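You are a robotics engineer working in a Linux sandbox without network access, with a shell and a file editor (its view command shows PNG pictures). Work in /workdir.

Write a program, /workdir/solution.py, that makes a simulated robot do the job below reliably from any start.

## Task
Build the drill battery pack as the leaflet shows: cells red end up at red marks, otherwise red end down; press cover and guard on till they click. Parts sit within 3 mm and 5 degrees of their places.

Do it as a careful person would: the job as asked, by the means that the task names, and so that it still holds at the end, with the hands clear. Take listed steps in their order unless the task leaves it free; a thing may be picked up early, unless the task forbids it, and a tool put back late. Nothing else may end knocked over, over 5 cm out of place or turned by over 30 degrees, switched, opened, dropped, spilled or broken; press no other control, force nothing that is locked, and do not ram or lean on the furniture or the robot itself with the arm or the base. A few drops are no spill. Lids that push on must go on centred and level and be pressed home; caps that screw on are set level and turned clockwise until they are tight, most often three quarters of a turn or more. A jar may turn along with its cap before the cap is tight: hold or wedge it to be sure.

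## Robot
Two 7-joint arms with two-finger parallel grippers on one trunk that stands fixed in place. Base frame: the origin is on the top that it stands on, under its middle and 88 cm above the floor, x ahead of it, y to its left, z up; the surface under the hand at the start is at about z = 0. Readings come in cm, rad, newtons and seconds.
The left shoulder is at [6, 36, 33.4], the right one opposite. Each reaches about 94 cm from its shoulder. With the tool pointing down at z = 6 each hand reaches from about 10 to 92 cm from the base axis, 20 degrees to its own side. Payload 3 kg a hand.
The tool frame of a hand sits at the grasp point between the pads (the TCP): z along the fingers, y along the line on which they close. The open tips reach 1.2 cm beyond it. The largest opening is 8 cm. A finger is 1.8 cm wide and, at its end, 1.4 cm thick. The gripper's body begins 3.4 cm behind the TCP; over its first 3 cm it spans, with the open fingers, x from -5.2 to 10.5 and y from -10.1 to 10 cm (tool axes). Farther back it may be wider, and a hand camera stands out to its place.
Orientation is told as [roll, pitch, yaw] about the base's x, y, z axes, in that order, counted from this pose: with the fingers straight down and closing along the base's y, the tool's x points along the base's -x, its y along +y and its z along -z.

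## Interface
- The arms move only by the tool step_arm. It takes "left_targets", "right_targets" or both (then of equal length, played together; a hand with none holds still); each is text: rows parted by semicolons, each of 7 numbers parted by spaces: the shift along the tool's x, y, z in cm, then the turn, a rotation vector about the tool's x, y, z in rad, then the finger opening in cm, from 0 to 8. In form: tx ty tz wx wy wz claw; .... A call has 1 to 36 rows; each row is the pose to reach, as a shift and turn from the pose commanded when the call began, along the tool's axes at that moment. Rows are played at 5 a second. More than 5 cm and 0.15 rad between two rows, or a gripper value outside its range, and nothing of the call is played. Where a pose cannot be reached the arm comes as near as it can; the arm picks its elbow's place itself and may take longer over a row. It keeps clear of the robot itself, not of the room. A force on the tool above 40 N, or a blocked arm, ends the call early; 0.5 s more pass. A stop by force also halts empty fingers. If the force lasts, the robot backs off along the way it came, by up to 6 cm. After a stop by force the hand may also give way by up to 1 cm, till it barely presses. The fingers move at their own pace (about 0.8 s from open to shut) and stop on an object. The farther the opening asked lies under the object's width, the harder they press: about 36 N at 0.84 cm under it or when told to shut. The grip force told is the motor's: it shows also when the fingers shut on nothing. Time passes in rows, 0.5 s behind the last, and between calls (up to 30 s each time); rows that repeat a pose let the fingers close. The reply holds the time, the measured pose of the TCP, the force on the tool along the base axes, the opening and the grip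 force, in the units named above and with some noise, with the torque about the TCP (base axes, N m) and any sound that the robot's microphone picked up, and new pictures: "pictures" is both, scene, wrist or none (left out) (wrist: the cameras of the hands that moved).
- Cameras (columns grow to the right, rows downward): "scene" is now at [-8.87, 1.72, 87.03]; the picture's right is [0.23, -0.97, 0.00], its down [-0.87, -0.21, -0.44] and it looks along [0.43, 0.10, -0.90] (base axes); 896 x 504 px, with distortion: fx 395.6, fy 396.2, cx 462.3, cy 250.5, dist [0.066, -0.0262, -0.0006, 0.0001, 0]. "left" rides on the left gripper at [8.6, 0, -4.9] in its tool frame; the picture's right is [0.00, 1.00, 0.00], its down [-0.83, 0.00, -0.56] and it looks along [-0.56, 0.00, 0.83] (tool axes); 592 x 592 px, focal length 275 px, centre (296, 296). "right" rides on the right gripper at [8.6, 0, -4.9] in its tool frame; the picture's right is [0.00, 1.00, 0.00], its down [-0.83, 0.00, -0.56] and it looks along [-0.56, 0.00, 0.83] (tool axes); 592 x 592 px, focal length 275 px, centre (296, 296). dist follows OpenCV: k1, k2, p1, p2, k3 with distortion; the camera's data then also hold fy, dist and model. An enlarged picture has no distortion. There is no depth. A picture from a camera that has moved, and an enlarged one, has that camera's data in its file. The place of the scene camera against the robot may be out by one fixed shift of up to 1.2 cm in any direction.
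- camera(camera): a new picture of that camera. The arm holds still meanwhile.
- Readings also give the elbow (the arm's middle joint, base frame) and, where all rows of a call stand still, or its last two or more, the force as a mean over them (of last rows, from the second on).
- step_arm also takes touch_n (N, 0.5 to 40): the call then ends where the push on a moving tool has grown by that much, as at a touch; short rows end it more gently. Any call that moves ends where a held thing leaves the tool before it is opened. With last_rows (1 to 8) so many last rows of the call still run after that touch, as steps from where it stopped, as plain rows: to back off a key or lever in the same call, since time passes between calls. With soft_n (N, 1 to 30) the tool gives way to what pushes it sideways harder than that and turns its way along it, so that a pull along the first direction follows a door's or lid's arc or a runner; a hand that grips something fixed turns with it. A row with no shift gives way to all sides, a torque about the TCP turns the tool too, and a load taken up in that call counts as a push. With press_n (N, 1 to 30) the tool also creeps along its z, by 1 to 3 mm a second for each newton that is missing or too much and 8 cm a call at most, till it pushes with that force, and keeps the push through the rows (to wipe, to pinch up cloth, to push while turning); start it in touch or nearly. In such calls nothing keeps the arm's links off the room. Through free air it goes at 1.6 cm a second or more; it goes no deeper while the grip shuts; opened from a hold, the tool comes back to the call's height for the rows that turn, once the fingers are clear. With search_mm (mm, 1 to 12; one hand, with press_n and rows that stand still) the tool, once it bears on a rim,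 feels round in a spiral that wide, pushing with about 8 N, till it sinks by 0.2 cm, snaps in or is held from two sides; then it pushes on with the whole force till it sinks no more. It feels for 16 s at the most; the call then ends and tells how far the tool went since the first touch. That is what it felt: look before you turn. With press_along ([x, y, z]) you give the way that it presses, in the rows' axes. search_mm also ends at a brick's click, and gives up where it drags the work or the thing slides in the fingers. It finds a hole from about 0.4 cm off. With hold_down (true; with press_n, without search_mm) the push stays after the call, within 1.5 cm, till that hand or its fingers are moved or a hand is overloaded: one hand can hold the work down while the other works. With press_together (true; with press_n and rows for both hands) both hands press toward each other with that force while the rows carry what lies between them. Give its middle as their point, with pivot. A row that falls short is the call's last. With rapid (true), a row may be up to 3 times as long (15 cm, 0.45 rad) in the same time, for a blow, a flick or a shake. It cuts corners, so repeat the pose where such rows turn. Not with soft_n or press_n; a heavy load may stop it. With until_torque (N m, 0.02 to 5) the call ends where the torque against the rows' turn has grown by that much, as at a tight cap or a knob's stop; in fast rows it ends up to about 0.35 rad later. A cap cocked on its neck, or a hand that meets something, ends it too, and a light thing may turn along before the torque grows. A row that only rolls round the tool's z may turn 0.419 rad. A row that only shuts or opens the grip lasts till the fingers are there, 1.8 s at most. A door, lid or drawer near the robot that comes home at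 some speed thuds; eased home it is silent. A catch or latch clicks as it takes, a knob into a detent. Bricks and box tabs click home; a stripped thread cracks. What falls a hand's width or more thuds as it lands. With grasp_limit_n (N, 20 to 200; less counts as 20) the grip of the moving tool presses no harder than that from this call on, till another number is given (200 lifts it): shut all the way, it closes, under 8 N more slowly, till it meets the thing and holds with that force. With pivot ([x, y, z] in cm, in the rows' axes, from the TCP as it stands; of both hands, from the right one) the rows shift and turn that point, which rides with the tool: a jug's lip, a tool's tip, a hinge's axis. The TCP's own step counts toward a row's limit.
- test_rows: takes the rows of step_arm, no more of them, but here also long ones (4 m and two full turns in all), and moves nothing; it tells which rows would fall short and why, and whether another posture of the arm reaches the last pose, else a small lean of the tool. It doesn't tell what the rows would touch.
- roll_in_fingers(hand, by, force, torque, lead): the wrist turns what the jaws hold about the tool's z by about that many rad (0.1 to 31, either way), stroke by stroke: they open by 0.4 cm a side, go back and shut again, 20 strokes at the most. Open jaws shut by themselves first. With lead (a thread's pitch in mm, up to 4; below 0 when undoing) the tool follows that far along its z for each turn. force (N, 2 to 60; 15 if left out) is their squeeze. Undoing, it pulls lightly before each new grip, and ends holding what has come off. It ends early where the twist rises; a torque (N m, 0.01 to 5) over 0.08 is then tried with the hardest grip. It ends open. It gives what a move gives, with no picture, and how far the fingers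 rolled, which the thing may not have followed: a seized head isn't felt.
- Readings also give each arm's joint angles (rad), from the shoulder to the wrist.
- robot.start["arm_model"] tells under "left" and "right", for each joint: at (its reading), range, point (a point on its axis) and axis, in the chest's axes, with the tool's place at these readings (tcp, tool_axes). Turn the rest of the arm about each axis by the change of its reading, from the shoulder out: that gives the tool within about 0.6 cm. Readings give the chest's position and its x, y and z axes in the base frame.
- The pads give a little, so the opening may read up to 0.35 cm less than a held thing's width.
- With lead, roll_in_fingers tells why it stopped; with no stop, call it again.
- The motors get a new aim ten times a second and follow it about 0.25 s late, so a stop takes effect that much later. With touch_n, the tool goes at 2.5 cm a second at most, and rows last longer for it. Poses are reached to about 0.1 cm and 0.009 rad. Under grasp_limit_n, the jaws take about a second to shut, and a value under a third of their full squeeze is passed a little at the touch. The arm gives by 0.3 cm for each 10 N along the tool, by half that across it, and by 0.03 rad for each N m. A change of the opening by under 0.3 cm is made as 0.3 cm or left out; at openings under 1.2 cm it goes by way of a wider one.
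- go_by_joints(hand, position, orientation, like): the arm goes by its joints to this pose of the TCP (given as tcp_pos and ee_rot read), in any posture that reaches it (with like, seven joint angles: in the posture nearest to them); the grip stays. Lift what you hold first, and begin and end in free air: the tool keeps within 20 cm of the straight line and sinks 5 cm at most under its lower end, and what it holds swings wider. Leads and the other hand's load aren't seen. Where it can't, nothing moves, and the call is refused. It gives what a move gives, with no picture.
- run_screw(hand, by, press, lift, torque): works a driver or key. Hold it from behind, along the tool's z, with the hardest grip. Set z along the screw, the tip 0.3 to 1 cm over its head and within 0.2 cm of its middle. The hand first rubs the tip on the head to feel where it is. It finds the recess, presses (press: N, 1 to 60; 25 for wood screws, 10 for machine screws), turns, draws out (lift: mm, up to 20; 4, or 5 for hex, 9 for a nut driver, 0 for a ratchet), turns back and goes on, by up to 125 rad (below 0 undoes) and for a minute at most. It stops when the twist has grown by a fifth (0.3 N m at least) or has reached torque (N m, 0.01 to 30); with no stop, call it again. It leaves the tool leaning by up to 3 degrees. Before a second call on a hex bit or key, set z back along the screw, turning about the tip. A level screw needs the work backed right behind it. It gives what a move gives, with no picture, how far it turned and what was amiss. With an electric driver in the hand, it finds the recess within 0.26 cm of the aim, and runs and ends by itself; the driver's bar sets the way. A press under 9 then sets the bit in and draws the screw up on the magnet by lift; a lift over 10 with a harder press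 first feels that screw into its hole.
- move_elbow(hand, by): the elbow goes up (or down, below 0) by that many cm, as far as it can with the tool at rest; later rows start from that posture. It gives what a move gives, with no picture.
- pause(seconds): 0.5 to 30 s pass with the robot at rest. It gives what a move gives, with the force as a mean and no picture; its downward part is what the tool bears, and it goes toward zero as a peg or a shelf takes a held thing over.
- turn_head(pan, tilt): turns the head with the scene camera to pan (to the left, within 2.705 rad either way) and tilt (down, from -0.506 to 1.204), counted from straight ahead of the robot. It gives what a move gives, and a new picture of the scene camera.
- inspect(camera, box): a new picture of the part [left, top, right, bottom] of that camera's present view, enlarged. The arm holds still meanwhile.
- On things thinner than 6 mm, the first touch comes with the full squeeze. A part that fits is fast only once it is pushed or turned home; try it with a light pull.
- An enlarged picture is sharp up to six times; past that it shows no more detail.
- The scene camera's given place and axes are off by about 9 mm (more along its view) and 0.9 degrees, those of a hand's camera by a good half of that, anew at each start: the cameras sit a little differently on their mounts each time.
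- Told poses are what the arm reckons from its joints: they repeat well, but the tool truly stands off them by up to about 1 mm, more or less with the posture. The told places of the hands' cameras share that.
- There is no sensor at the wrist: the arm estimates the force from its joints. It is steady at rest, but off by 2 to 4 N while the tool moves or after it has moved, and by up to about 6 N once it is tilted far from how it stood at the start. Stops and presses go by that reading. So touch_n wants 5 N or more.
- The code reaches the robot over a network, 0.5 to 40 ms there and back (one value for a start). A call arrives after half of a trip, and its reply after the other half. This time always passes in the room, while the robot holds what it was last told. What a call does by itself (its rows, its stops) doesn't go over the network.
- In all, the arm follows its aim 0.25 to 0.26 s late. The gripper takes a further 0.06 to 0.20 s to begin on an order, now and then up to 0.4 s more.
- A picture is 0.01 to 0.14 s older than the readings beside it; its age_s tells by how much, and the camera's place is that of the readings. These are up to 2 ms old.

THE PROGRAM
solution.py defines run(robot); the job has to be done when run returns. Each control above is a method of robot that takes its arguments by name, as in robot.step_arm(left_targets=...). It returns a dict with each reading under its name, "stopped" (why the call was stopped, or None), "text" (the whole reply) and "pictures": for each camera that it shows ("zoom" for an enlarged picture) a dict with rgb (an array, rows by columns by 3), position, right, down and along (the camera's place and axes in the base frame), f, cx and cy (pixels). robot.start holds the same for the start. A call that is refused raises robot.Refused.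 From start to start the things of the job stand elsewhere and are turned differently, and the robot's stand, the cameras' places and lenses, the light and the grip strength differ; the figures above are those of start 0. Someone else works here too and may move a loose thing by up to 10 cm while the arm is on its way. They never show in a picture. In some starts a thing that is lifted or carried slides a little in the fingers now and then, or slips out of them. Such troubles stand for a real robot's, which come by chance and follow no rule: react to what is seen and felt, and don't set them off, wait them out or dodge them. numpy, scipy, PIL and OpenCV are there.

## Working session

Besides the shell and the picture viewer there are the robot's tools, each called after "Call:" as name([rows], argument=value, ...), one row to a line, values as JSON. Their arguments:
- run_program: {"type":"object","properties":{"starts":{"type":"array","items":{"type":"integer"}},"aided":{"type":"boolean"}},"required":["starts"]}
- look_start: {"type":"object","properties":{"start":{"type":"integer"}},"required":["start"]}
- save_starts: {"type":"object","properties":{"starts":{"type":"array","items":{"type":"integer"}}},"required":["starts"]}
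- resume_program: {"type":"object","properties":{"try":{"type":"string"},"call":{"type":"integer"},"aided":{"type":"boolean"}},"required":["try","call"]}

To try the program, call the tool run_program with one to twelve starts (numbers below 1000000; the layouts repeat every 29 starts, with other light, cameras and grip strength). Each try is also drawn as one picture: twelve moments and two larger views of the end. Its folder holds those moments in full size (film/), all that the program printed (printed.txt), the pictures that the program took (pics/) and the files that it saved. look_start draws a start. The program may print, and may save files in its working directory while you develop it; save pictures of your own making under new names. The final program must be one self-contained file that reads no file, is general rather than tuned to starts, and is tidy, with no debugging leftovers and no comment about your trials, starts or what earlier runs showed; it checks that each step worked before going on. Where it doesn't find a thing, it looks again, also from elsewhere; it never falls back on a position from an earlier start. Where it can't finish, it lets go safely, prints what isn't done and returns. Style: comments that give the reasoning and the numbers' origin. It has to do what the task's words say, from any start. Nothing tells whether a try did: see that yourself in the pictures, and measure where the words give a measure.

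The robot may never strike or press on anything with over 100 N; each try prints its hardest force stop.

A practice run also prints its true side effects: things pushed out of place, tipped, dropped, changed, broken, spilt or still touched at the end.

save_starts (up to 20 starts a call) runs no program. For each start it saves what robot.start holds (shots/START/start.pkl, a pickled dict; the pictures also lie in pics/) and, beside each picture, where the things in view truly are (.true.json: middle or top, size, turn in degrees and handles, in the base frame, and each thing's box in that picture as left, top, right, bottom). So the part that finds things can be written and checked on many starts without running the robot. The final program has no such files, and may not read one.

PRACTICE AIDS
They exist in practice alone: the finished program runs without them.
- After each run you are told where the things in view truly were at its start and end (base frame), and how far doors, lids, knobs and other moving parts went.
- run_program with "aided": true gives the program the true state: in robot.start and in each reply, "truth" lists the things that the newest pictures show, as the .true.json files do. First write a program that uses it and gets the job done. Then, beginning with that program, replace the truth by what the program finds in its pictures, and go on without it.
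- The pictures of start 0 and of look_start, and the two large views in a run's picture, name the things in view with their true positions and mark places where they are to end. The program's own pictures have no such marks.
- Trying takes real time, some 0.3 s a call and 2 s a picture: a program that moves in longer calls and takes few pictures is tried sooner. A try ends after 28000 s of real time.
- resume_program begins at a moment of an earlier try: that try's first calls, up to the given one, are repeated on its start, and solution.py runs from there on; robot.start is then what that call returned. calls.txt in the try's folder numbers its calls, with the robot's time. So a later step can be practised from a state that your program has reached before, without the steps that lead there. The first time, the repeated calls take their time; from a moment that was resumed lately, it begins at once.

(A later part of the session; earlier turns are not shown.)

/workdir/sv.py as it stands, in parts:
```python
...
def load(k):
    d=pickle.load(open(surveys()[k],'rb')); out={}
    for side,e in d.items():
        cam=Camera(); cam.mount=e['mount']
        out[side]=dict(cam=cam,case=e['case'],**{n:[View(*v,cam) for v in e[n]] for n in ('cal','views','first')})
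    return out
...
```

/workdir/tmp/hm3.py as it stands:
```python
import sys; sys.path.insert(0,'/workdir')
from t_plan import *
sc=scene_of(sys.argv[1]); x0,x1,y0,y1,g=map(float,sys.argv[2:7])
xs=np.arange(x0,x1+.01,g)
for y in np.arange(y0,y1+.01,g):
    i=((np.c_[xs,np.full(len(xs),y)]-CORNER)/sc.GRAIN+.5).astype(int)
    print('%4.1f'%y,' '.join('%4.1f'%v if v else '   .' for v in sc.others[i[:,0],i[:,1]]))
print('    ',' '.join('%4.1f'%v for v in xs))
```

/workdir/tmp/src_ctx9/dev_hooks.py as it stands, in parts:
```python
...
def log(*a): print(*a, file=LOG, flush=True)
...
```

```bash
cd /workdir; for k in 4 5 11 12; do echo "== $k"; grep -B6 -A1 'TROUBLE.*stopped on its way' runs/035_start$k/log.txt | cut -c1-300; done
```

```text
== 4
STEP (-2, -1) after call 153 cpu 77
 route 1.0 cell [28.8 34.7  3.1] [ 0. -0.  1.] r c0.2 tilt0.25 yaw-53 gap 1.4 -> r c0.5 tilt0.25 yaw-0
  go_by_joints REFUSED it found no way there; nothing moved right [29.9 34.6 16. ] [-0.    0.25 -0.92] [ 1.4  0.8 -0.2  1.5  0.5  0.9  1.8]
  #155 302.3 step r [29.83  7.63 21.96] o2.79 F [-0.1, 0.6, -0.1] q [ 0.6  0.   0.4  2.4  0.   0.7 -3.6]  
  #156 310.4 go_b r [29.9  34.62 21.98] o2.79 F [-0.5, -1.2, 0.2] q [ 1.4  0.7 -0.3  1.4  0.5  1.   1.9]  
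  #157 312.4 step r [29.94 34.54 16.03] o2.79 F [0.5, 0.5, -0.5] q [1.  0.7 0.2 1.5 0.1 0.8 2. ]  right hand out of reach, approached as far as the arm can: row 4 (row 4: the arm would meet the other arm; short by 1.2 cm and 0.0 rad)
 TROUBLE the right hand was stopped on its way
  #159 314.3 step r [29.94 34.54 29.98] o2.79 F [-0.4, 1.1, -1.3] q [1.1 0.6 0.2 1.4 0.1 1.1 2.1]  
== 5
 found True [('gu', 49.1, 45.0, 1.0)]
STEP guard after call 336 cpu 90
 route 10.7 guard [49.1 45.   0. ] [-0. -0.  1.] l c4.5 tilt0.25 yaw-146 gap 2.6 -> l c0.0 tilt0.25 yaw0
  #337 608.4 go_b r [ 34.03 -16.21  38.01] o3.58 F [0.2, -1.8, -0.9] q [ 0.8 -0.4 -0.2  2.3  0.1  1.6  0.5]  
  #338 611.5 go_b r [ 27.97 -55.81  47.93] o3.58 F [-1.1, -2.2, -1.8] q [-0.7 -0.8  0.   2.4  0.   1.6 -0.7]  
  #339 614.5 go_b l [47.55 47.58 32.19] o0.00 F [-1.4, 1.2, 0.0] q [-0.3 -0.4  0.   2.6 -0.1  0.8 -2.4]  stopped (left hand): the force on the tool passed its limit at 40 N (the readings are from after the stop); the commanded pose is now the measured one
 TROUBLE the left hand was stopped on its way
  #340 617.5 go_b l [27.97 55.84 47.98] o0.00 F [0.9, 1.5, -1.1] q [-0.7 -0.8  0.   2.4  0.   1.6 -0.7]  
== 11
STEP (0, -1) after call 141 cpu 32
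 route 2.4 cell [28.6 30.5  3.1] [ 0. -0.  1.] r c0.3 tilt0.25 yaw-58 gap 1.4 -> r c1.9 tilt0.25 yaw-90
  go_by_joints REFUSED it found no way there; nothing moved right [29.3 30.4 16. ] [-0.    0.25 -1.02] [ 1.5  0.6 -0.4  1.7  0.6  0.8  1.8]
  #143 228.3 step r [25.7  10.56 22.03] o2.77 F [-0.7, -0.5, 0.6] q [ 0.6  0.   0.6  2.3 -0.   0.8 -3.5]  
  #144 236.2 go_b r [29.36 30.34 22.03] o2.77 F [-1.0, -0.2, -0.6] q [ 1.6  0.6 -0.5  1.7  0.6  0.9  1.9]  
  #145 238.2 step r [29.27 30.33 16.01] o2.77 F [-0.4, -0.1, -0.2] q [1.1 0.6 0.1 1.7 0.2 0.7 2.1]  right hand out of reach, approached as far as the arm can: row 3 (row 3: the arm would meet the other arm; short by 0.6 cm and 0.0 rad)
 TROUBLE the right hand was stopped on its way
  #147 240.1 step r [29.25 30.39 30.03] o2.77 F [-0.1, -0.7, -1.4] q [ 1.2  0.4 -0.   1.6  0.3  1.   2.1]  
== 12
STEP (1, 1) after call 106 cpu 40
 route 0.8 cell [28.7 34.5  3.1] [ 0. -0.  1.] r c0.4 tilt0.25 yaw-53 gap 1.4 -> r c0.1 tilt0.25 yaw90
  go_by_joints REFUSED it found no way there; nothing moved right [30.  34.4 16. ] [-0.    0.25 -0.93] [ 1.4  0.8 -0.3  1.5  0.5  0.9  1.8]
  #108 185.4 step r [29.9  12.98 21.94] o2.78 F [-0.1, 0.1, -0.8] q [ 1.   0.1  0.1  2.2 -0.   0.8 -0.4]  
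  #109 189.3 go_b r [30.   34.36 21.97] o2.78 F [-1.0, -0.6, 0.9] q [ 1.5  0.7 -0.3  1.4  0.5  1.   1.9]  
  #110 191.3 step r [29.94 34.41 15.96] o2.78 F [-0.5, 0.2, 0.3] q [1.  0.7 0.2 1.5 0.1 0.8 2.1]  right hand out of reach, approached as far as the arm can: row 3 (row 3: the arm would meet the other arm; short by 1.2 cm and 0.0 rad)
 TROUBLE the right hand was stopped on its way
  #112 193.2 step r [29.92 34.31 30.05] o2.78 F [0.5, -0.2, -0.1] q [1.1 0.6 0.2 1.4 0.1 1.1 2.1]  
```

```bash
cd /workdir && grep -v '^  #' runs/035_start4/log.txt | grep -v '^  \(refit\|held\|lowered\)' | cut -c1-420; grep -B12 -A12 'TROUBLE.*did not get clear' runs/035_start4/log.txt | cut -c1-260
```

```text
 cal left [27.7   13.035  3.299] -1.567171836488056 [ 0.445  0.195 -0.127 -0.004  0.003 -0.   ]
 cal right [27.798 13.049  3.369] -1.5708323899322856 [ 0.043 -0.037 -0.424  0.003  0.005  0.   ]
 found True [('co', 37.4, -9.2, 1.0), ('pl', 22.1, -10.9, 1.0), ('gu', 35.4, 18.4, 1.0), ('ce', 37.0, 13.0, 1.0), ('ce', 38.5, 29.3, -1.0), ('ce', 29.0, 28.1, 1.0), ('ce', 28.8, 34.7, 1.0), ('ce', 32.3, 44.8, 1.0), ('ce', 38.5, 39.6, 1.0), ('ce', 38.5, 34.5, -1.0), ('ce', 44.3, 37.4, 1.0), ('ce', 32.3, 24.1, -1.0), ('ce', 32.3, 39.7, -1.0)]
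STEP (-2, 1) after call 39 cpu 37
 route 0.5 cell [32.3 24.1  3.1] [ 0.  0. -1.] r c0.1 tilt0.00 yaw42 gap 1.4 -> r c0.4 tilt0.00 yaw-0
STEP (-1, 1) after call 53 cpu 39
 route 0.4 cell [37.  13.   3.1] [ 0. -0.  1.] r c0.1 tilt0.00 yaw-0 gap 1.4 -> r c0.3 tilt0.00 yaw-90
STEP (0, 1) after call 67 cpu 40
 route 0.3 cell [38.5 29.3  3. ] [-0. -0. -1.] r c0.1 tilt0.00 yaw-112 gap 1.4 -> r c0.2 tilt0.00 yaw-90
STEP (1, 1) after call 81 cpu 40
 route 0.4 cell [29.  28.1  3.1] [ 0. -0.  1.] r c0.1 tilt0.00 yaw-116 gap 1.4 -> r c0.2 tilt0.00 yaw-90
  go_by_joints REFUSED it found no way there; nothing moved right [29.  28.1 16. ] [-0.    0.   -2.03] [ 1.2  0.6  0.   1.7 -0.   0.9 -3. ]
 DROP cell [26.29  9.88 16.  ]
 TROUBLE the cell slipped out of the right hand
  cells [0.0, 0.0, 0.73, 0.0, 0.89, 0.0, 0.0, 0.0, 0.0, 0.94, 0.85, 0.0, 0.0, 0.03, 0.72, 0.0, 0.89, 0.0, 0.0, 0.0, 0.01, 0.05, 0.0, 0.01, 0.0, 0.02] 0
 found False [('co', 37.5, -9.1, 1.0), ('pl', 22.1, -10.9, 1.0), ('gu', 35.4, 18.4, 1.0), ('ce', 38.5, 34.5, -1.0), ('ce', 28.8, 34.7, 1.0), ('ce', 38.5, 39.7, 1.0), ('ce', 32.3, 39.7, -1.0), ('ce', 44.3, 37.5, 1.0), ('ce', 32.2, 44.9, 1.0)]
 found False [('co', 37.4, -9.2, 1.0), ('pl', 22.1, -10.9, 1.0), ('gu', 35.4, 18.4, 1.0), ('ce', 32.2, 44.8, 1.0), ('ce', 38.4, 34.5, -1.0), ('ce', 28.8, 34.7, 1.0), ('ce', 38.5, 39.7, 1.0), ('ce', 44.3, 37.4, 1.0), ('ce', 32.3, 39.6, -1.0)]
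STEP (1, 1) after call 121 cpu 74
 route 0.9 cell [44.3 37.4  2.2] [ 0. -0.  1.] l c0.1 tilt0.00 yaw-4 gap 1.4 -> l c0.8 tilt0.00 yaw90
  pushed None part z 0.21 [-0.31, -0.07, -0.02]
STEP (2, 1) after call 136 cpu 75
 route 1.3 cell [38.4 34.5  3. ] [ 0.  0. -1.] r c0.3 tilt0.00 yaw-1 gap 1.4 -> r c1.0 tilt0.00 yaw90
STEP (-2, -1) after call 153 cpu 77
 route 1.0 cell [28.8 34.7  3.1] [ 0. -0.  1.] r c0.2 tilt0.25 yaw-53 gap 1.4 -> r c0.5 tilt0.25 yaw-0
  go_by_joints REFUSED it found no way there; nothing moved right [29.9 34.6 16. ] [-0.    0.25 -0.92] [ 1.4  0.8 -0.2  1.5  0.5  0.9  1.8]
 TROUBLE the right hand was stopped on its way
  cells [0.0, 0.0, 0.63, 0.0, 0.89, 0.0, 0.0, 0.01, 0.0, 0.94, 0.61, 0.0, 0.0, 0.0, 0.62, 0.0, 0.89, 0.0, 0.0, 0.0, 0.0, 0.94, 0.74, 0.0, 0.01, 0.0, 0.67, 0.0, 0.89, 0.0] 0
 found False [('co', 37.4, -9.2, 1.0), ('pl', 22.1, -10.9, 1.0), ('gu', 35.4, 18.4, 1.0), ('ce', 32.2, 39.6, -1.0), ('ce', 28.8, 34.7, 1.0), ('ce', 38.4, 39.7, 1.0), ('ce', 32.2, 44.9, 1.0)]
 found False [('co', 37.4, -9.2, 1.0), ('pl', 22.1, -10.9, 1.0), ('gu', 35.4, 18.4, 1.0), ('ce', 38.4, 39.6, 1.0), ('ce', 28.8, 34.6, 1.0), ('ce', 32.2, 44.8, 1.0), ('ce', 32.2, 39.6, -1.0)]
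STEP (-2, -1) after call 183 cpu 110
 route 1.3 cell [38.4 39.6  3.1] [-0. -0.  1.] r c0.6 tilt0.25 yaw-123 gap 1.4 -> r c0.4 tilt0.25 yaw-0
  go_by_joints REFUSED it found no way there; nothing moved right [25.7 18.3 16. ] [-0.    0.25 -0.  ] [1.1 0.4 0.1 2.  0.3 0.9 1. ]
  go_by_joints REFUSED it found no way there; nothing moved right [25.7 18.3 22. ] [-0.    0.25 -0.  ] [ 1.2  0.3 -0.   2.   0.3  1.   1. ]
STEP (-1, -1) after call 204 cpu 112
 route 2.8 cell [32.2 39.6  3.1] [-0.  0. -1.] r c0.9 tilt0.25 yaw-52 gap 1.4 -> r c1.7 tilt0.25 yaw-90
  go_by_joints REFUSED it found no way there; nothing moved right [25.7 15.7 16. ] [-0.    0.25 -1.57] [ 0.5  0.3  0.7  2.4 -0.2  0.3 -3.4]
STEP (0, -1) after call 220 cpu 113
 route 4.8 cell [28.8 34.6  3.2] [ 0. -0.  1.] r c2.7 tilt0.25 yaw-31 gap 1.4 -> r c1.9 tilt0.25 yaw-90
 DROP cell [28.77 34.51 12.67]
 TROUBLE the cell slipped out of the right hand
  cells [0.0, 0.94, 0.89, 0.0, 0.65, 0.0, 0.89, 0.0, 0.69, 0.0, 0.89, 0.0, 0.0, 0.94, 0.65, 0.0, 0.0, 0.0, 0.64, 0.0, 0.89, 0.0, 0.0, 0.0, 0.0, 0.94, 0.84, 0.0, 0.0, 0.0, 0.69, 0.0, 0.89, 0.0] 0
 found False [('co', 37.4, -9.2, 1.0), ('pl', 22.1, -10.9, 1.0), ('gu', 35.4, 18.4, 1.0), ('ce', 27.4, 31.1, 0.05), ('ce', 32.2, 44.9, 1.0)]
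 found False [('co', 37.4, -9.2, 1.0), ('pl', 22.1, -10.9, 1.0), ('gu', 35.4, 18.4, 1.0), ('ce', 27.4, 31.1, 0.08), ('ce', 32.2, 44.8, 1.0)]
STEP (0, -1) after call 256 cpu 142
 route 7.0 cell [32.2 44.8  3.1] [ 0. -0.  1.] l c3.9 tilt0.25 yaw-28 gap 1.4 -> l c2.8 tilt0.25 yaw-90
  pushed None part z 0.28 [-0.43, 0.16, 0.11]
STEP (1, -1) after call 271 cpu 144
 route 13.3 cell [27.4 31.1  2.2] [-0.31 -0.95  0.08] r c3.4 tilt0.07 yaw67 gap 8 -> l c2.8 tilt0.00 yaw-90
  go_by_joints REFUSED it found no way there; nothing moved right [29.  28.7 16. ] [-0.01 -0.07  1.17] [ 1.2  0.6  0.   1.7 -0.   0.8  0.1]
  go_by_joints REFUSED it found no way there; nothing moved right [29.  28.7 22. ] [-0.01 -0.07  1.17] [ 1.2  0.5  0.   1.7 -0.   0.9  0.1]
 TROUBLE there is no room to take the cell this way
STEP (1, -1) after call 276 cpu 147
 route 17.0 cell [27.4 31.   2.2] [-0.32 -0.95  0.02] r c8.7 tilt0.08 yaw71 gap 1.4 -> l c3.0 tilt0.00 yaw90
  go_by_joints REFUSED it found no way there; nothing moved right [29.2 29.8 16. ] [0.08 0.02 1.24] [ 1.2  0.7 -0.   1.6  0.1  1.  -0.1]
 TROUBLE the left hand did not get clear of the cell
 TROUBLE the left hand has no clear way
 TROUBLE the left hand has no clear way
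 TROUBLE the left hand has no clear way
 TROUBLE the left hand has no clear way
 TROUBLE the left hand has no clear way
 TROUBLE the left hand has no clear way
 TROUBLE the left hand has no clear way
END cpu 164
  #297 601.2 step r [37.19 -0.68 29.99] o3.60 F [-1.6, -0.7, 0.5] q [ 1.3 -0.1 -0.   2.7 -1.9  1.4  1. ]  
  #298 602.5 step r [30.13 -0.72 29.99] o3.60 F [-1.3, -0.6, 0.5] q [ 1.4 -0.1  0.1  2.7 -1.7  1.5  1. ]  
  #300 604.1 step r [30.16 -0.74 40.03] o3.60 F [-2.0, -1.2, 1.4] q [ 1.3 -0.4  0.1  2.7 -1.6  1.4  0.7]  
  #301 608.2 go_b r [ 27.98 -55.79  48.04] o3.60 F [0.0, -0.7, 0.0] q [-0.7 -0.8  0.   2.4  0.   1.6 -0.7]  
  #302 614.5 go_b l [25.71 10.4  30.  ] o2.14 F [0.4, 3.1, -2.9] q [ 1.4 -0.8 -0.4  2.8 -0.3  1.1 -3.5]  
  #303 616.6 step l [25.67 10.42 11.23] o2.14 F [0.5, 4.4, -0.1] q [ 1.6 -0.2 -0.8  3.  -0.4  0.3 -3.5]  
  #304 inspect
  held 0.95 (2) [-0.039  0.017  0.105] [-0.001  0.001 -0.   ]
  #305 620.6 step l [25.73 10.23  5.45] o2.14 F [0.9, 0.3, 1.4] q [ 2.8 -0.3 -2.2  2.8 -1.1  0.3 -3. ] {'touch_n': 8} stopped in row 15 (left hand): the force on the tool changed by as much as was asked; the commanded pose now lies on the row's line, as far al
  lowered 0.10 [ 0.117 -0.075 -0.096  0.004  0.006 -0.002]
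  #306 621.7 step l [25.68 10.33  5.46] o2.86 F [0.7, 3.2, -0.4] q [ 2.8 -0.3 -2.2  2.8 -1.1  0.3 -3. ]  
  #307 623.7 step l [25.68 10.38  8.14] o2.86 F [2.4, 3.0, -1.9] q [ 2.3 -0.8 -1.7  2.8 -1.4  0.8 -2.9]  left hand out of reach, approached as far as the arm can: row 2 (row 2: the arm would meet the robot's body; short by 0.8 cm and 0.0 rad)
 TROUBLE the left hand did not get clear of the cell
  #308 test_rows left hand would fall short: row 1, 2, 3 (row 1: the arm would meet the robot's body; short by 7.9 cm and 0.0 rad; another posture of the arm reaches the last pose)
  #309 test_rows left hand would fall short: row 1, 2, 3 (row 1: the arm would meet the robot's body; short by 7.9 cm and 0.0 rad; another posture of the arm reaches the last pose)
  #310 test_rows left hand would fall short: row 1, 2, 3 (row 1: the arm would meet the robot's body; short by 7.9 cm and 0.0 rad; another posture of the arm reaches the last pose)
  #311 test_rows left hand would fall short: row 1, 2, 3 (row 1: the arm would meet the robot's body; short by 7.9 cm and 0.0 rad; another posture of the arm reaches the last pose)
  #312 test_rows left hand would fall short: row 1, 2, 3 (row 1: the arm would meet the robot's body; short by 7.9 cm and 0.0 rad; another posture of the arm reaches the last pose)
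  #313 test_rows left hand would fall short: row 1, 2, 3 (row 1: the arm would meet the robot's body; short by 7.9 cm and 0.0 rad; another posture of the arm reaches the last pose)
  #314 test_rows left hand would fall short: row 1, 2, 3 (row 1: the arm would meet the robot's body; short by 7.9 cm and 0.0 rad; another posture of the arm reaches the last pose)
  #315 test_rows left hand would fall short: row 1, 2, 3 (row 1: the arm would meet the robot's body; short by 7.9 cm and 0.0 rad; another posture of the arm reaches the last pose)
  #316 test_rows left hand would fall short: row 1, 2, 3 (row 1: the arm would meet the robot's body; short by 7.9 cm and 0.0 rad; another posture of the arm reaches the last pose)
  #317 test_rows left hand would fall short: row 1, 2, 3 (row 1: the arm would meet the robot's body; short by 7.9 cm and 0.0 rad; another posture of the arm reaches the last pose)
  #318 test_rows left hand would fall short: row 1, 2, 3 (row 1: the arm would meet the robot's body; short by 7.9 cm and 0.0 rad; another posture of the arm reaches the last pose)
  #319 test_rows left hand would fall short: row 1, 2, 3 (row 1: the arm would meet the robot's body; short by 7.9 cm and 0.0 rad; another posture of the arm reaches the last pose)
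```

```bash
cd /workdir && grep -A60 'TROUBLE.*did not get clear' runs/035_start4/log.txt | grep -v test_rows | cut -c1-260 | head -20; grep -A22 'TROUBLE.*stopped on its way' runs/035_start5/log.txt | grep -v test_rows| cut -c1-200; ls runs/035_start5 runs/035_start5/film; python tmp/hm3.py $(ls runs/035_start5/state33*.pkl) 40 72 44 68 2
```

```text
 TROUBLE the left hand did not get clear of the cell
  #364 626.8 step l [25.68 10.36  8.13] o2.86 F [2.4, 3.1, -2.0] q [ 2.3 -0.8 -1.7  2.8 -1.4  0.8 -2.9]  left hand out of reach, approached as far as the arm can: row 1 (row 1: the arm would meet the robot's body; short by 2.6 cm and 0.0 rad)
  #365 move_elbow
 TROUBLE the left hand has no clear way
 TROUBLE the left hand was stopped on its way
  #340 617.5 go_b l [27.97 55.84 47.98] o0.00 F [0.9, 1.5, -1.1] q [-0.7 -0.8  0.   2.4  0.   1.6 -0.7]  
  #341 619.5 go_b r [ 33.97 -16.21  38.01] o3.58 F [-1.1, -1.8, -0.8] q [-0.3 -0.9  0.7  2.5  0.5  1.4  0.1]  
  #342 623.2 go_b r [40.81 26.06 32.02] o3.58 F [-1.0, -3.0, 0.6] q [ 1.1  0.5 -0.   1.4 -0.1  1.2 -2. ]  
  #343 camera
  #344 625.0 go_b r [39.32  8.07 32.  ] o3.58 F [0.1, -1.9, -0.7] q [ 0.5  0.   0.4  2.1 -0.   1.  -2.2]  
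  #345 camera
  #346 626.7 go_b r [ 37.82 -12.97  31.99] o3.58 F [-1.3, -0.6, -0.1] q [ 0.6 -0.5  0.   2.6  0.   1.  -1.9]  
  #347 camera
  #348 631.0 go_b r [27.78 -8.96 40.01] o3.58 F [-0.2, -1.8, -2.9] q [ 0.7 -0.5  0.   2.3  0.3  1.6  0.7]  
  #349 camera
  #350 633.0 go_b r [25.74 21.09 39.96] o3.58 F [1.4, -1.9, -1.9] q [1.  0.3 0.2 1.6 0.4 1.5 1.1]  
  #351 camera
 found True [('gu', 49.1, 45.0, 1.0)]
  #352 637.0 go_b r [ 34.02 -16.27  37.98] o3.58 F [-1.1, -1.8, -1.0] q [ 0.6 -0.4 -0.1  2.3  0.2  1.6  0.5]  
  #353 640.0 go_b r [ 27.95 -55.82  48.03] o3.58 F [-1.1, -0.5, 1.2] q [-0.7 -0.8 -0.   2.4  0.   1.6 -0.7]  
  #354 644.0 go_b l [40.82 36.96 35.97] o0.00 F [0.1, 0.7, -1.6] q [ 0.  -0.7 -0.   2.7 -0.   1.1 -3.1]  
  #355 camera
  #356 645.7 go_b l [37.79 46.99 40.04] o0.00 F [-0.5, 0.2, -0.7] q [-0.3 -0.8  0.   2.7 -0.1  1.2 -2.4]  
  #357 camera
  #358 649.6 go_b l [35.81 40.94 37.98] o0.00 F [0.0, 1.2, -1.0] q [-0.1 -0.5  0.   2.4 -0.   1.6 -0.1]  
  #359 camera
  #360 650.8 go_b l [28.77 39.97 48.02] o0.00 F [-0.3, 0.4, -1.0] q [-0.1 -0.7 -0.   2.3 -0.1  2.  -0.1]  
runs/035_start5:
calls.txt
film
film.png
held290.pkl
held305.pkl
held389.pkl
log.txt
pics
printed.txt
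solution.py
state039.pkl
state064.pkl
state279.pkl
state294.pkl
state311.pkl
state336.pkl
state361.pkl
views039.pkl
views064.pkl
views223.pkl
views336.pkl
views351.pkl
views361.pkl

runs/035_start5/film:
00_0s.png
01_25s.png
02_51s.png
03_103s.png
04_145s.png
05_184s.png
06_241s.png
07_305s.png
08_383s.png
09_474s.png
10_608s.png
11_724s.png
44.0    .    .    .    .    .    .    .    .    .    .    . 33.0 33.0 16.0 16.0 17.0 17.0
46.0    .    .    .    .    .    .    .    .    .    .    . 33.0 17.0 17.0 16.0 17.0 17.0
48.0    .    .    .    .    .    .    .    .    .    .    .    . 18.0 17.0 16.0 17.0 17.0
50.0    .    .    .    .    .    .    .    .    .    .    .    . 18.0 17.0 33.0 18.0 17.0
52.0    .    .    .    .    .    .    .    .    .    .    .    . 17.0 17.0 33.0 18.0 17.0
54.0    .    .    .  3.0  3.2 33.0 33.0 33.0 33.0 17.0 33.0 33.0 33.0 17.0 33.0 18.0 17.0
56.0    .    .    .  2.8  2.8 33.0 33.0 33.0 33.0 33.0 18.0 33.0 33.0 33.0 33.0 18.0 17.0
58.0    .    .    .    . 33.0 33.0 33.0 33.0 33.0 33.0 33.0 33.0 33.0 33.0 33.0 33.0 33.0
60.0    .    .    .    . 33.0 33.0 33.0 33.0 33.0 18.0 33.0 33.0 33.0 33.0 33.0 33.0 33.0
62.0    .    .    .    . 33.0 33.0 33.0 33.0 33.0 18.0 33.0 33.0 33.0 33.0 33.0 33.0 33.0
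64.0    .    .    .    . 33.0 33.0 33.0 33.0 33.0 18.0 33.0 33.0 33.0 33.0 33.0 33.0 33.0
66.0    .    .    . 33.0 33.0 33.0 33.0 33.0 33.0 18.0 33.0 33.0 33.0 33.0 18.0 17.0 33.0
68.0    .    .    . 33.0 33.0 33.0 33.0 33.0 33.0 33.0 33.0 33.0 33.0 33.0 33.0 33.0 16.0
     40.0 42.0 44.0 46.0 48.0 50.0 52.0 54.0 56.0 58.0 60.0 62.0 64.0 66.0 68.0 70.0 72.0
```

View /workdir/runs/035_start5/film.png

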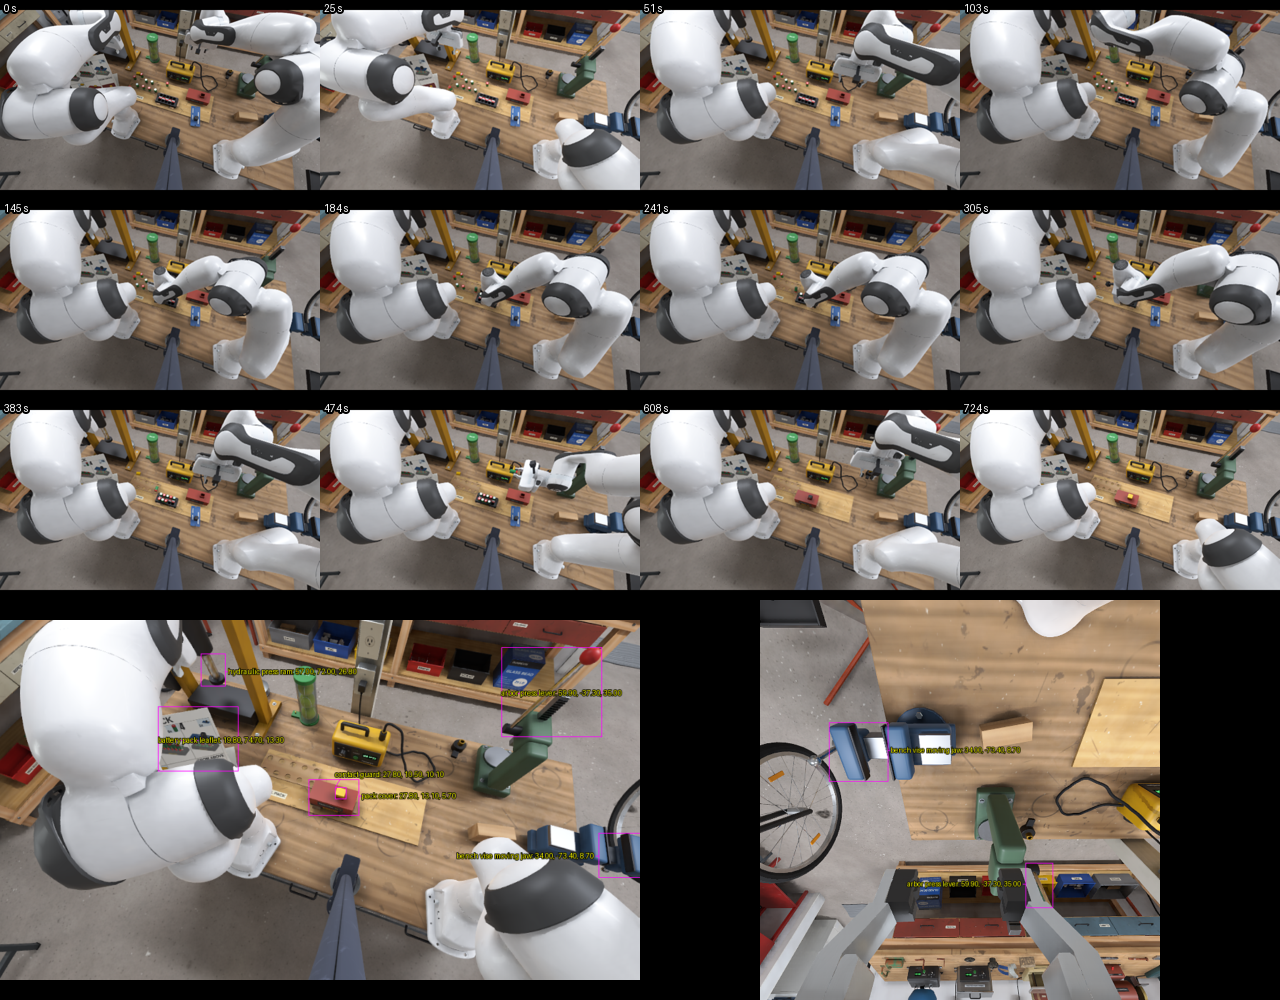

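```bash
cd /workdir && grep -h 'out of reach' runs/03[35]*/log.txt runs/029*/log.txt | cut -c1-250; echo; grep -h -B1 '^  lowered' runs/03[35]*/log.txt | grep 'step l' | awk '{ $1=""; $2=""; print }' | cut -c1-125 | sed 's/F \[[^]]*\]//; s/{.*//' | awk '$0 ~ /\[ ?2[5-9]\.|\[ ?30\./' | sort | head -60
```

```text
  #145 238.2 step r [29.27 30.33 16.01] o2.77 F [-0.4, -0.1, -0.2] q [1.1 0.6 0.1 1.7 0.2 0.7 2.1]  right hand out of reach, approached as far as the arm can: row 3 (row 3: the arm would meet the other arm; short by 0.6 cm and 0.0 rad)
  #110 191.3 step r [29.94 34.41 15.96] o2.78 F [-0.5, 0.2, 0.3] q [1.  0.7 0.2 1.5 0.1 0.8 2.1]  right hand out of reach, approached as far as the arm can: row 3 (row 3: the arm would meet the other arm; short by 1.2 cm and 0.0 rad)
  #157 312.4 step r [29.94 34.54 16.03] o2.79 F [0.5, 0.5, -0.5] q [1.  0.7 0.2 1.5 0.1 0.8 2. ]  right hand out of reach, approached as far as the arm can: row 4 (row 4: the arm would meet the other arm; short by 1.2 cm and 0.0 rad)
  #307 623.7 step l [25.68 10.38  8.14] o2.86 F [2.4, 3.0, -1.9] q [ 2.3 -0.8 -1.7  2.8 -1.4  0.8 -2.9]  left hand out of reach, approached as far as the arm can: row 2 (row 2: the arm would meet the robot's body; short by 0.8 cm and 0.0 rad)
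  #364 626.8 step l [25.68 10.36  8.13] o2.86 F [2.4, 3.1, -2.0] q [ 2.3 -0.8 -1.7  2.8 -1.4  0.8 -2.9]  left hand out of reach, approached as far as the arm can: row 1 (row 1: the arm would meet the robot's body; short by 2.6 cm and 0.0 rad)
  #422 630.6 step l [25.68 10.36  8.13] o2.86 F [2.3, 3.1, -1.9] q [ 2.3 -0.8 -1.7  2.8 -1.4  0.8 -2.9]  left hand out of reach, approached as far as the arm can: row 1 (row 1: the arm would meet the robot's body; short by 2.6 cm and 0.0 rad)
  #480 634.5 step l [25.68 10.36  8.13] o2.86 F [2.4, 3.1, -2.0] q [ 2.3 -0.8 -1.7  2.8 -1.4  0.8 -2.9]  left hand out of reach, approached as far as the arm can: row 1 (row 1: the arm would meet the robot's body; short by 2.6 cm and 0.0 rad)
  #538 638.4 step l [25.68 10.36  8.13] o2.86 F [2.4, 3.1, -2.0] q [ 2.3 -0.8 -1.7  2.8 -1.4  0.8 -2.9]  left hand out of reach, approached as far as the arm can: row 1 (row 1: the arm would meet the robot's body; short by 2.6 cm and 0.0 rad)
  #596 642.4 step l [25.68 10.36  8.13] o2.86 F [2.3, 3.0, -1.9] q [ 2.3 -0.8 -1.7  2.8 -1.4  0.8 -2.9]  left hand out of reach, approached as far as the arm can: row 1 (row 1: the arm would meet the robot's body; short by 2.6 cm and 0.0 rad)
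  #654 646.4 step l [25.68 10.36  8.13] o2.86 F [2.4, 3.1, -1.9] q [ 2.3 -0.8 -1.7  2.8 -1.4  0.8 -2.9]  left hand out of reach, approached as far as the arm can: row 1 (row 1: the arm would meet the robot's body; short by 2.6 cm and 0.0 rad)
  #712 650.3 step l [25.68 10.36  8.13] o2.86 F [2.2, 3.1, -1.9] q [ 2.3 -0.8 -1.7  2.8 -1.4  0.8 -2.9]  left hand out of reach, approached as far as the arm can: row 1 (row 1: the arm would meet the robot's body; short by 2.6 cm and 0.0 rad)
  #235 409.6 step r [19.28 27.04 24.57] o3.37 F [-1.5, 0.3, -1.1] q [ 0.5  0.6  0.9  1.7 -0.   1.1 -1.7]  right hand out of reach, approached as far as the arm can: row 6 (row 6: the arm would meet the other arm; short by 1.5 cm and 0.0 rad)
  #236 410.6 step r [19.26 27.07 24.56] o3.37 F [-1.5, 0.3, -1.1] q [ 0.5  0.6  0.9  1.7 -0.   1.1 -1.7]  right hand out of reach, approached as far as the arm can: row 1 (row 1: the arm would meet the other arm; short by 2.7 cm and 0.0 rad)
  #237 411.6 step r [19.27 27.07 24.56] o3.37 F [-1.5, 0.3, -1.1] q [ 0.5  0.6  0.9  1.7 -0.   1.1 -1.7]  right hand out of reach, approached as far as the arm can: row 1 (row 1: the arm would meet the other arm; short by 2.7 cm and 0.0 rad)
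  #238 412.6 step r [19.26 27.07 24.56] o3.37 F [-1.5, 0.2, -1.1] q [ 0.5  0.6  0.9  1.7 -0.   1.1 -1.7]  right hand out of reach, approached as far as the arm can: row 1 (row 1: the arm would meet the other arm; short by 2.7 cm and 0.0 rad)
  #239 413.6 step r [19.27 27.07 24.56] o3.37 F [-1.5, 0.3, -1.1] q [ 0.5  0.6  0.9  1.7 -0.   1.1 -1.7]  right hand out of reach, approached as far as the arm can: row 1 (row 1: the arm would meet the other arm; short by 2.7 cm and 0.0 rad)
  #240 414.6 step r [19.27 27.07 24.56] o3.37 F [-1.5, 0.2, -1.1] q [ 0.5  0.6  0.9  1.7 -0.   1.1 -1.7]  right hand out of reach, approached as far as the arm can: row 1 (row 1: the arm would meet the other arm; short by 2.7 cm and 0.0 rad)
  #241 415.6 step r [19.26 27.07 24.56] o3.37 F [-1.5, 0.3, -1.1] q [ 0.5  0.6  0.9  1.7 -0.   1.1 -1.7]  right hand out of reach, approached as far as the arm can: row 1 (row 1: the arm would meet the other arm; short by 2.7 cm and 0.0 rad)
  #242 416.6 step r [19.27 27.07 24.56] o3.37 F [-1.5, 0.2, -1.1] q [ 0.5  0.6  0.9  1.7 -0.   1.1 -1.7]  right hand out of reach, approached as far as the arm can: row 1 (row 1: the arm would meet the other arm; short by 2.7 cm and 0.0 rad)
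  #258 537.1 step r [21.43 31.79 34.29] o7.98 F [1.8, -0.9, 0.8] q [ 0.3  0.9  1.3  1.6 -0.6  1.1 -1. ]  right hand out of reach, approached as far as the arm can: row 7 (row 7: the arm would meet the other arm; short by 1.8 cm and 0.0 rad)
  #259 561.1 step r [21.44 31.8  34.25] o7.98 F [1.9, -0.9, 0.9] q [ 0.3  0.9  1.3  1.6 -0.6  1.1 -1. ]  right hand out of reach, approached as far as the arm can: row 1 (row 1: the arm would meet the other arm; short by 2.8 cm and 0.0 rad)
  #260 582.1 step r [21.44 31.81 34.26] o7.98 F [1.7, -0.7, 0.9] q [ 0.3  0.9  1.3  1.6 -0.6  1.1 -1. ]  right hand out of reach, approached as far as the arm can: row 1 (row 1: the arm would meet the other arm; short by 2.9 cm and 0.0 rad)
  #261 605.2 step r [21.44 31.8  34.26] o7.98 F [1.8, -0.8, 0.8] q [ 0.3  0.9  1.3  1.6 -0.6  1.1 -1. ]  right hand out of reach, approached as far as the arm can: row 1 (row 1: the arm would meet the other arm; short by 2.9 cm and 0.0 rad)

  step l [ 29.16 -23.28 2.16] o2.10  q [ 0.8 0.8 0.3 2.1 -0.2 -0.1 -0.3] 
  step l [ 29.2 -26.34 3.85] o2.14  q [ 0.8 0.8 0.4 2. -0.5 0. -3.2] 
  step l [ 29.21 -25.18 2.07] o2.12  q [ 1.1 0.8 0.1 2. 0.4 0.1 -0.8] 
  step l [ 29.26 -24.43 2.11] o2.11  q [ 1.1 0.7 0.1 2. 0.4 0.1 -0.8] 
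  step l [25.63 12.93 5.01] o2.15  q [ 0.7 0.1 0.1 2.8 -0.5 0.4 -0.3] 
  step l [25.63 13. 6.99] o2.14  q [ 0.7 0. 0.2 2.9 -0.4 0.5 -0.3] 
  step l [25.67 12.98 5.1 ] o2.14  q [ 0.7 0.1 0.2 2.9 -0.5 0.4 -0.2] 
  step l [25.68 7.95 4.84] o2.19  q [ 2.8 -0.4 -2.2 2.8 -1.2 0.4 -2.9] 
  step l [25.69 10.24 4.97] o2.16  q [ 2.8 -0.3 -2.2 2.8 -1.2 0.3 -3. ] 
  step l [25.7 10.38 5. ] o2.16  q [ 1.1 0.2 -0.1 2.9 0.3 0.1 -0.9] 
  step l [25.7 12.87 5.07] o2.13  q [ 0.7 0.1 0.2 2.8 -0.5 0.4 -0.2] 
  step l [25.71 10.43 5.06] o2.13  q [ 1.1 0.1 -0.1 2.9 0.3 0.1 -0.8] 
  step l [25.71 7.84 5.06] o2.14  q [ 1.2 0.2 -0.2 2.9 0.3 0.1 -0.8] 
  step l [25.72 7.59 5.03] o2.13  q [ 1. 0.2 -0. 2.7 -0.3 0.5 -0.3] 
  step l [25.73 10.23 5.45] o2.14  q [ 2.8 -0.3 -2.2 2.8 -1.1 0.3 -3. ] 
  step l [25.74 12.88 5.01] o2.16  q [ 0.7 0.1 0.2 2.8 -0.5 0.4 -0.2] 
  step l [25.74 5.25 5.09] o2.15  q [ 2.8 -0.5 -2.1 2.7 -1.2 0.5 -2.9] 
  step l [25.75 13.02 7.24] o2.15  q [ 0.8 0.1 0.1 2.8 -0.4 0.7 -0.3] 
  step l [25.75 2.74 5.07] o2.16  q [ 2.8 -0.7 -2.2 2.6 -1.7 0.3 -2.6] 
  step l [25.76 18.25 5.18] o2.13  q [ 0.7 0.1 -0. 2.9 0.5 0.6 0.2] 
  step l [25.76 5.15 4.99] o2.16  q [ 2.8 -0.5 -2.1 2.7 -1.2 0.5 -2.8] 
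  step l [25.76 7.64 5.1 ] o2.14  q [ 1.1 0.3 -0. 2.6 -0.3 0.7 -0.2] 
  step l [25.76 7.98 6.79] o2.15  q [ 1. 0.1 -0. 2.7 -0.3 0.5 -0.3] 
  step l [25.78 12.98 6.83] o2.16  q [ 0.7 0. 0.2 2.9 -0.4 0.4 -0.3] 
  step l [25.78 13.1 5.05] o2.14  q [ 0.7 0.1 0.1 3. -0.1 0. -0.6] 
  step l [25.79 12.88 5.06] o2.15  q [ 0.7 0.1 0.1 2.8 -0.5 0.4 -0.3] 
  step l [25.81 7.6 5.28] o2.14  q [ 1. 0.2 -0. 2.7 -0.3 0.5 -0.3] 
  step l [25.81 7.76 5.03] o2.15  q [ 0.8 0.2 0.1 2.9 -0.2 0.1 -0.5] 
  step l [26.2 -8.53 2.68] o2.95  q [ 1.8 0.5 -0.6 2.4 -0.4 0.1 1.7] 
  step l [26.2 -8.53 2.83] o3.32  q [ 1.3 0.5 -0.2 2.4 -0.7 0.2 -1.3] 
  step l [26.24 -8.44 2.58] o3.36  q [ 1.4 0.5 -0.3 2.4 -0.6 0.2 1.7] 
  step l [26.29 -8.49 2.55] o3.38  q [ 1.4 0.5 -0.3 2.4 -0.6 0.2 1.8] 
  step l [27.74 10.41 8.14] o2.57  q [0.8 0.1 0. 2.8 0.4 0.5 0.5] 
  step l [27.75 10.35 8.04] o2.56  q [0.8 0.1 0. 2.8 0.4 0.5 0.5] 
  step l [27.78 10.37 8.12] o2.16  q [ 1.1 0.1 -0.2 2.8 -0.3 0.5 -0.4] 
  step l [27.79 10.42 11.1 ] o2.94  q [ 0.7 -0. 0.2 2.8 -0.2 0.6 -0.4] 
  step l [27.79 10.44 8.15] o2.57  q [ 0.8 0.1 -0. 2.8 0.4 0.5 0.5] 
  step l [27.8 10.38 8.19] o2.16  q [ 1. 0.1 -0.1 2.8 -0.3 0.5 -0.4] 
  step l [27.8 5.32 8.68] o2.99  q [ 0.9 0.1 0.1 2.8 -0. 0.3 -0.6] 
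  step l [27.83 10.29 8.06] o2.16  q [ 1. 0.1 -0.1 2.8 -0.3 0.5 -0.4] 
  step l [27.83 10.33 11.18] o3.36  q [0.3 0.2 0.3 2.5 0.4 1.1 0.4] 
  step l [27.83 10.38 8.78] o3.38  q [0.3 0. 0.5 2.8 0.3 0.5 0.5] 
  step l [27.85 10.39 8.21] o2.17  q [ 1. 0.1 -0.1 2.8 -0.3 0.5 -0.4] 
  step l [27.85 5.37 8.04] o2.55  q [ 1. 0.1 -0. 2.8 0. 0.2 0.9] 
  step l [27.88 10.37 8.12] o2.18  q [ 0.7 0.1 0.2 2.8 -0.3 0.5 -0.4] 
  step l [27.88 5.36 8.75] o2.56  q [ 1. 0.1 -0. 2.8 0. 0.3 0.9] 
  step l [27.91 10.3 8.22] o2.18  q [ 1. 0.1 -0.1 2.8 -0.3 0.5 -0.4] 
  step l [27.91 10.48 8.13] o2.17  q [ 1. 0.1 -0.1 2.8 -0.3 0.5 -0.4] 
  step l [27.98 10.5 11.15] o3.34  q [ 0.8 0.1 -0.1 2.6 0.5 1. 0.3] 
  step l [29.79 10.38 6.82] o2.18  q [ 1.1 0.1 -0.2 2.9 0.1 0.2 -0.8] 
  step l [29.87 7.66 5.34] o2.16  q [ 0.8 0.2 0.1 2.6 -0.4 0.5 -0.3] 
  step l [29.94 15.56 5.07] o2.14  q [ 0.7 0.1 0. 2.8 -0.5 0.4 -0.4] 
```

```bash
cd /workdir && python - <<'E'
import re,glob,pickle,numpy as np
m=pickle.load(open('shots/0/start.pkl','rb'))['arm_model']; print(m['left']['range'])
rows=[]
for f in sorted(glob.glob('runs/0[23][0-9]_*/log.txt')):
    if int(f[5:8])<26: continue
    last={}
    for l in open(f):
        r=re.match(r'  #(\d+) [\d.]+ (step|go_b) (.) \[([^]]*)\].* q \[([^]]*)\]',l)
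        if not r: continue
        q=np.array(r[5].split(),float); p=np.array(r[4].split(),float); h=r[3]
        if r[2]=='step' and h in last:
            q0,p0=last[h]
            if abs(q-q0)[[0,2]].max()>0.8 and np.linalg.norm(p-p0)<22: rows.append((h,f[5:-8],r[1],p0.round(),p.round(),q0,q))
        last[h]=q,p
for r in sorted(rows,key=lambda r:(r[0],r[4][0])): print(*r)
E
```

```text
[[-2.86234, 2.86234], [-1.72788, 1.72788], [-2.86234, 2.86234], [0.10472, 3.03687], [-2.86234, 2.86234], [-0.57596, 3.12414], [-3.64774, 2.07694]]
l 034_start9 167 [ 19. -13.  13.] [ 18. -13.  13.] [ 1.   0.2  0.3  2.5  0.   0.2 -0.9] [ 1.9  0.3 -0.6  2.6 -0.6 -0.1 -0.3]
l 026_start136 156 [26. 13. 11.] [26. 13.  5.] [-0.1 -0.4  1.3  3.   0.9  0.5 -1.3] [-1.2 -0.3  2.4  2.9  1.1  0.2 -1.5]
l 026_start136 158 [26. 13.  5.] [26. 13. 16.] [-1.2 -0.3  2.4  2.9  1.1  0.2 -1.5] [ 0.1 -0.6  1.   3.   0.8  0.7 -1.3]
l 029_start165 228 [26. 10. 11.] [26. 10.  7.] [ 1.6 -0.2 -0.9  3.  -0.4  0.3 -3.5] [ 2.8 -0.2 -2.1  2.9 -0.8  0.2 -3.3]
l 029_start165 231 [26. 10.  5.] [26. 10. 16.] [ 2.8 -0.4 -2.2  2.8 -1.1  0.3 -3. ] [ 1.9 -0.6 -1.2  2.9 -0.9  0.8 -3.2]
l 029_start165 255 [26.  8. 11.] [26.  8.  5.] [ 1.5 -0.1 -0.6  2.9 -0.1  0.3 -3.7] [ 2.8 -0.4 -2.2  2.7 -1.2  0.4 -2.9]
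l 029_start165 257 [26.  8.  5.] [26.  8. 16.] [ 2.8 -0.4 -2.2  2.7 -1.2  0.4 -2.9] [ 2.  -0.6 -1.2  2.8 -0.9  0.8 -3.1]
l 033_start175 157 [26.  8. 11.] [26.  8.  5.] [ 1.5 -0.1 -0.6  2.9 -0.1  0.3 -3.7] [ 2.8 -0.4 -2.2  2.8 -1.2  0.4 -2.9]
l 033_start175 159 [26.  8.  5.] [26.  8. 16.] [ 2.8 -0.4 -2.2  2.8 -1.2  0.4 -2.9] [ 2.  -0.6 -1.2  2.8 -0.9  0.8 -3.1]
l 033_start175 188 [26.  5. 11.] [26.  5.  5.] [ 1.8 -0.  -0.8  2.8 -0.1  0.3 -3.7] [ 2.8 -0.5 -2.1  2.7 -1.2  0.5 -2.8]
l 033_start175 202 [26.  3. 30.] [26.  3. 11.] [ 1.6 -0.7 -0.6  2.8 -0.3  0.8 -3.5] [ 2.7 -0.2 -1.8  2.9 -0.5  0.1 -3.4]
l 035_start11 322 [26.  5. 11.] [26.  5.  5.] [ 1.8 -0.  -0.8  2.8 -0.1  0.3 -3.7] [ 2.8 -0.5 -2.1  2.7 -1.2  0.5 -2.9]
l 035_start4 305 [26. 10. 11.] [26. 10.  5.] [ 1.6 -0.2 -0.8  3.  -0.4  0.3 -3.5] [ 2.8 -0.3 -2.2  2.8 -1.1  0.3 -3. ]
l 035_start5 248 [26. 10. 11.] [26. 10.  5.] [ 1.6 -0.2 -0.8  3.  -0.4  0.3 -3.5] [ 2.8 -0.3 -2.2  2.8 -1.2  0.3 -3. ]
l 035_start5 250 [26. 10.  5.] [26. 10. 16.] [ 2.8 -0.3 -2.2  2.8 -1.2  0.3 -3. ] [ 1.8 -0.6 -1.1  2.9 -0.9  0.7 -3.2]
l 029_start158 214 [33. 49. 22.] [33. 49.  8.] [-1.  -0.8  0.8  3.   0.6  0.8  0.8] [-1.9 -0.2  1.7  3.   0.5  0.1  0.9]
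l 029_start158 219 [33. 49.  2.] [33. 49. 22.] [-2.2 -0.7  2.2  2.8  1.7  0.4  0. ] [-1.2 -1.   1.   3.   0.8  1.   0.6]
l 033_start174 210 [34. 50. 22.] [34. 50.  8.] [-0.8 -0.7  0.5  3.   0.1  0.7  1.2] [-1.9 -0.3  1.7  3.   0.1  0.1  1.4]
l 034_start17 49 [37.  6. 12.] [36.  8. 12.] [ 0.6  0.1  0.1  2.7 -0.6  0.1  0.9] [-1.   0.8  1.4  2.7 -1.9  0.6  1.5]
l 029_start158 153 [37. 50. 22.] [37. 50.  8.] [-0.6 -0.5  0.3  2.9 -0.1  0.6  1.3] [-1.7 -0.9  1.9  2.8  1.5  0.6  0.3]
l 029_start158 158 [37. 50.  2.] [37. 50. 22.] [-1.9 -1.   2.1  2.7  1.7  0.6  0.2] [-1.4 -1.1  1.2  2.9  1.   1.   0.6]
r 033_start202 284 [29. 30. 16.] [21. 32. 16.] [ 1.2  0.6 -0.1  1.7  0.7  0.8 -1.7] [ 0.6  0.8  0.8  1.8 -0.2  0.6 -1. ]
r 026_start124 144 [24. 32. 30.] [24. 32. 18.] [ 1.2  0.5  0.1  1.4 -0.1  1.2 -1.5] [ 0.4  1.4  1.6  1.5 -1.4  1.6 -1. ]
r 026_start124 147 [24. 32. 40.] [24. 32. 18.] [ 1.2  0.5  0.2  1.2 -0.1  1.4 -2. ] [ 0.4  1.3  1.5  1.5 -1.3  1.5 -1.5]
r 026_start124 150 [24. 32. 40.] [24. 32. 18.] [ 1.2  0.5  0.1  1.2 -0.1  1.4 -2.6] [ 0.4  1.3  1.5  1.5 -1.3  1.5 -2. ]
r 029_start173 252 [24. 38. 22.] [24. 38.  9.] [ 1.2  0.8  0.1  1.3  0.3  1.1 -1.5] [ 0.6  1.3  1.   1.3 -0.7  1.  -1.1]
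r 033_start187 303 [26. -9. 30.] [26. -9.  8.] [ 1.4 -0.7 -0.5  2.7 -0.3  1.1 -3.5] [ 2.4 -0.8 -1.7  2.8 -1.4  0.8 -2.9]
r 026_start118 206 [29. 33. 30.] [29. 33. 18.] [ 1.2  0.6  0.   1.3 -0.2  1.2  1.1] [ 0.5  1.4  1.5  1.3 -1.5  1.6  1.5]
r 026_start136 85 [29. 36. 30.] [29. 36. 10.] [ 1.3  0.7 -0.   1.1  0.   1.3 -0.3] [ 0.6  1.3  1.2  1.2 -1.2  1.3  0.1]
r 033_start182 41 [29. 44. 30.] [29. 44.  8.] [ 1.2  0.8  0.1  1.1  0.2  0.9 -0.4] [ 0.7  1.4  1.   1.  -1.   0.7  0. ]
r 033_start182 195 [30.  3. 30.] [30.  3. 11.] [ 1.6 -0.3 -0.5  2.4 -0.2  1.  -3.6] [ 2.9 -0.5 -1.9  2.5 -0.9  0.7 -3.1]
r 026_start136 131 [32. 40. 30.] [32. 40. 11.] [ 1.3  0.8 -0.   1.1 -0.1  1.1 -2.6] [ 0.6  1.3  1.1  1.1 -1.4  1.1 -2.2]
r 034_start7 65 [32. 35. 13.] [32. 36. 13.] [ 1.   0.9  0.3  1.2 -0.3  1.   0. ] [ 0.6  1.4  1.3  1.2 -1.5  1.4  0.4]
r 029_start171 421 [37.  1.  2.] [36.  1. 22.] [-0.   0.7  0.8  2.3 -1.1  0.5 -3.1] [-0.8  0.5  1.7  2.4 -0.6  0.9 -3.4]
```

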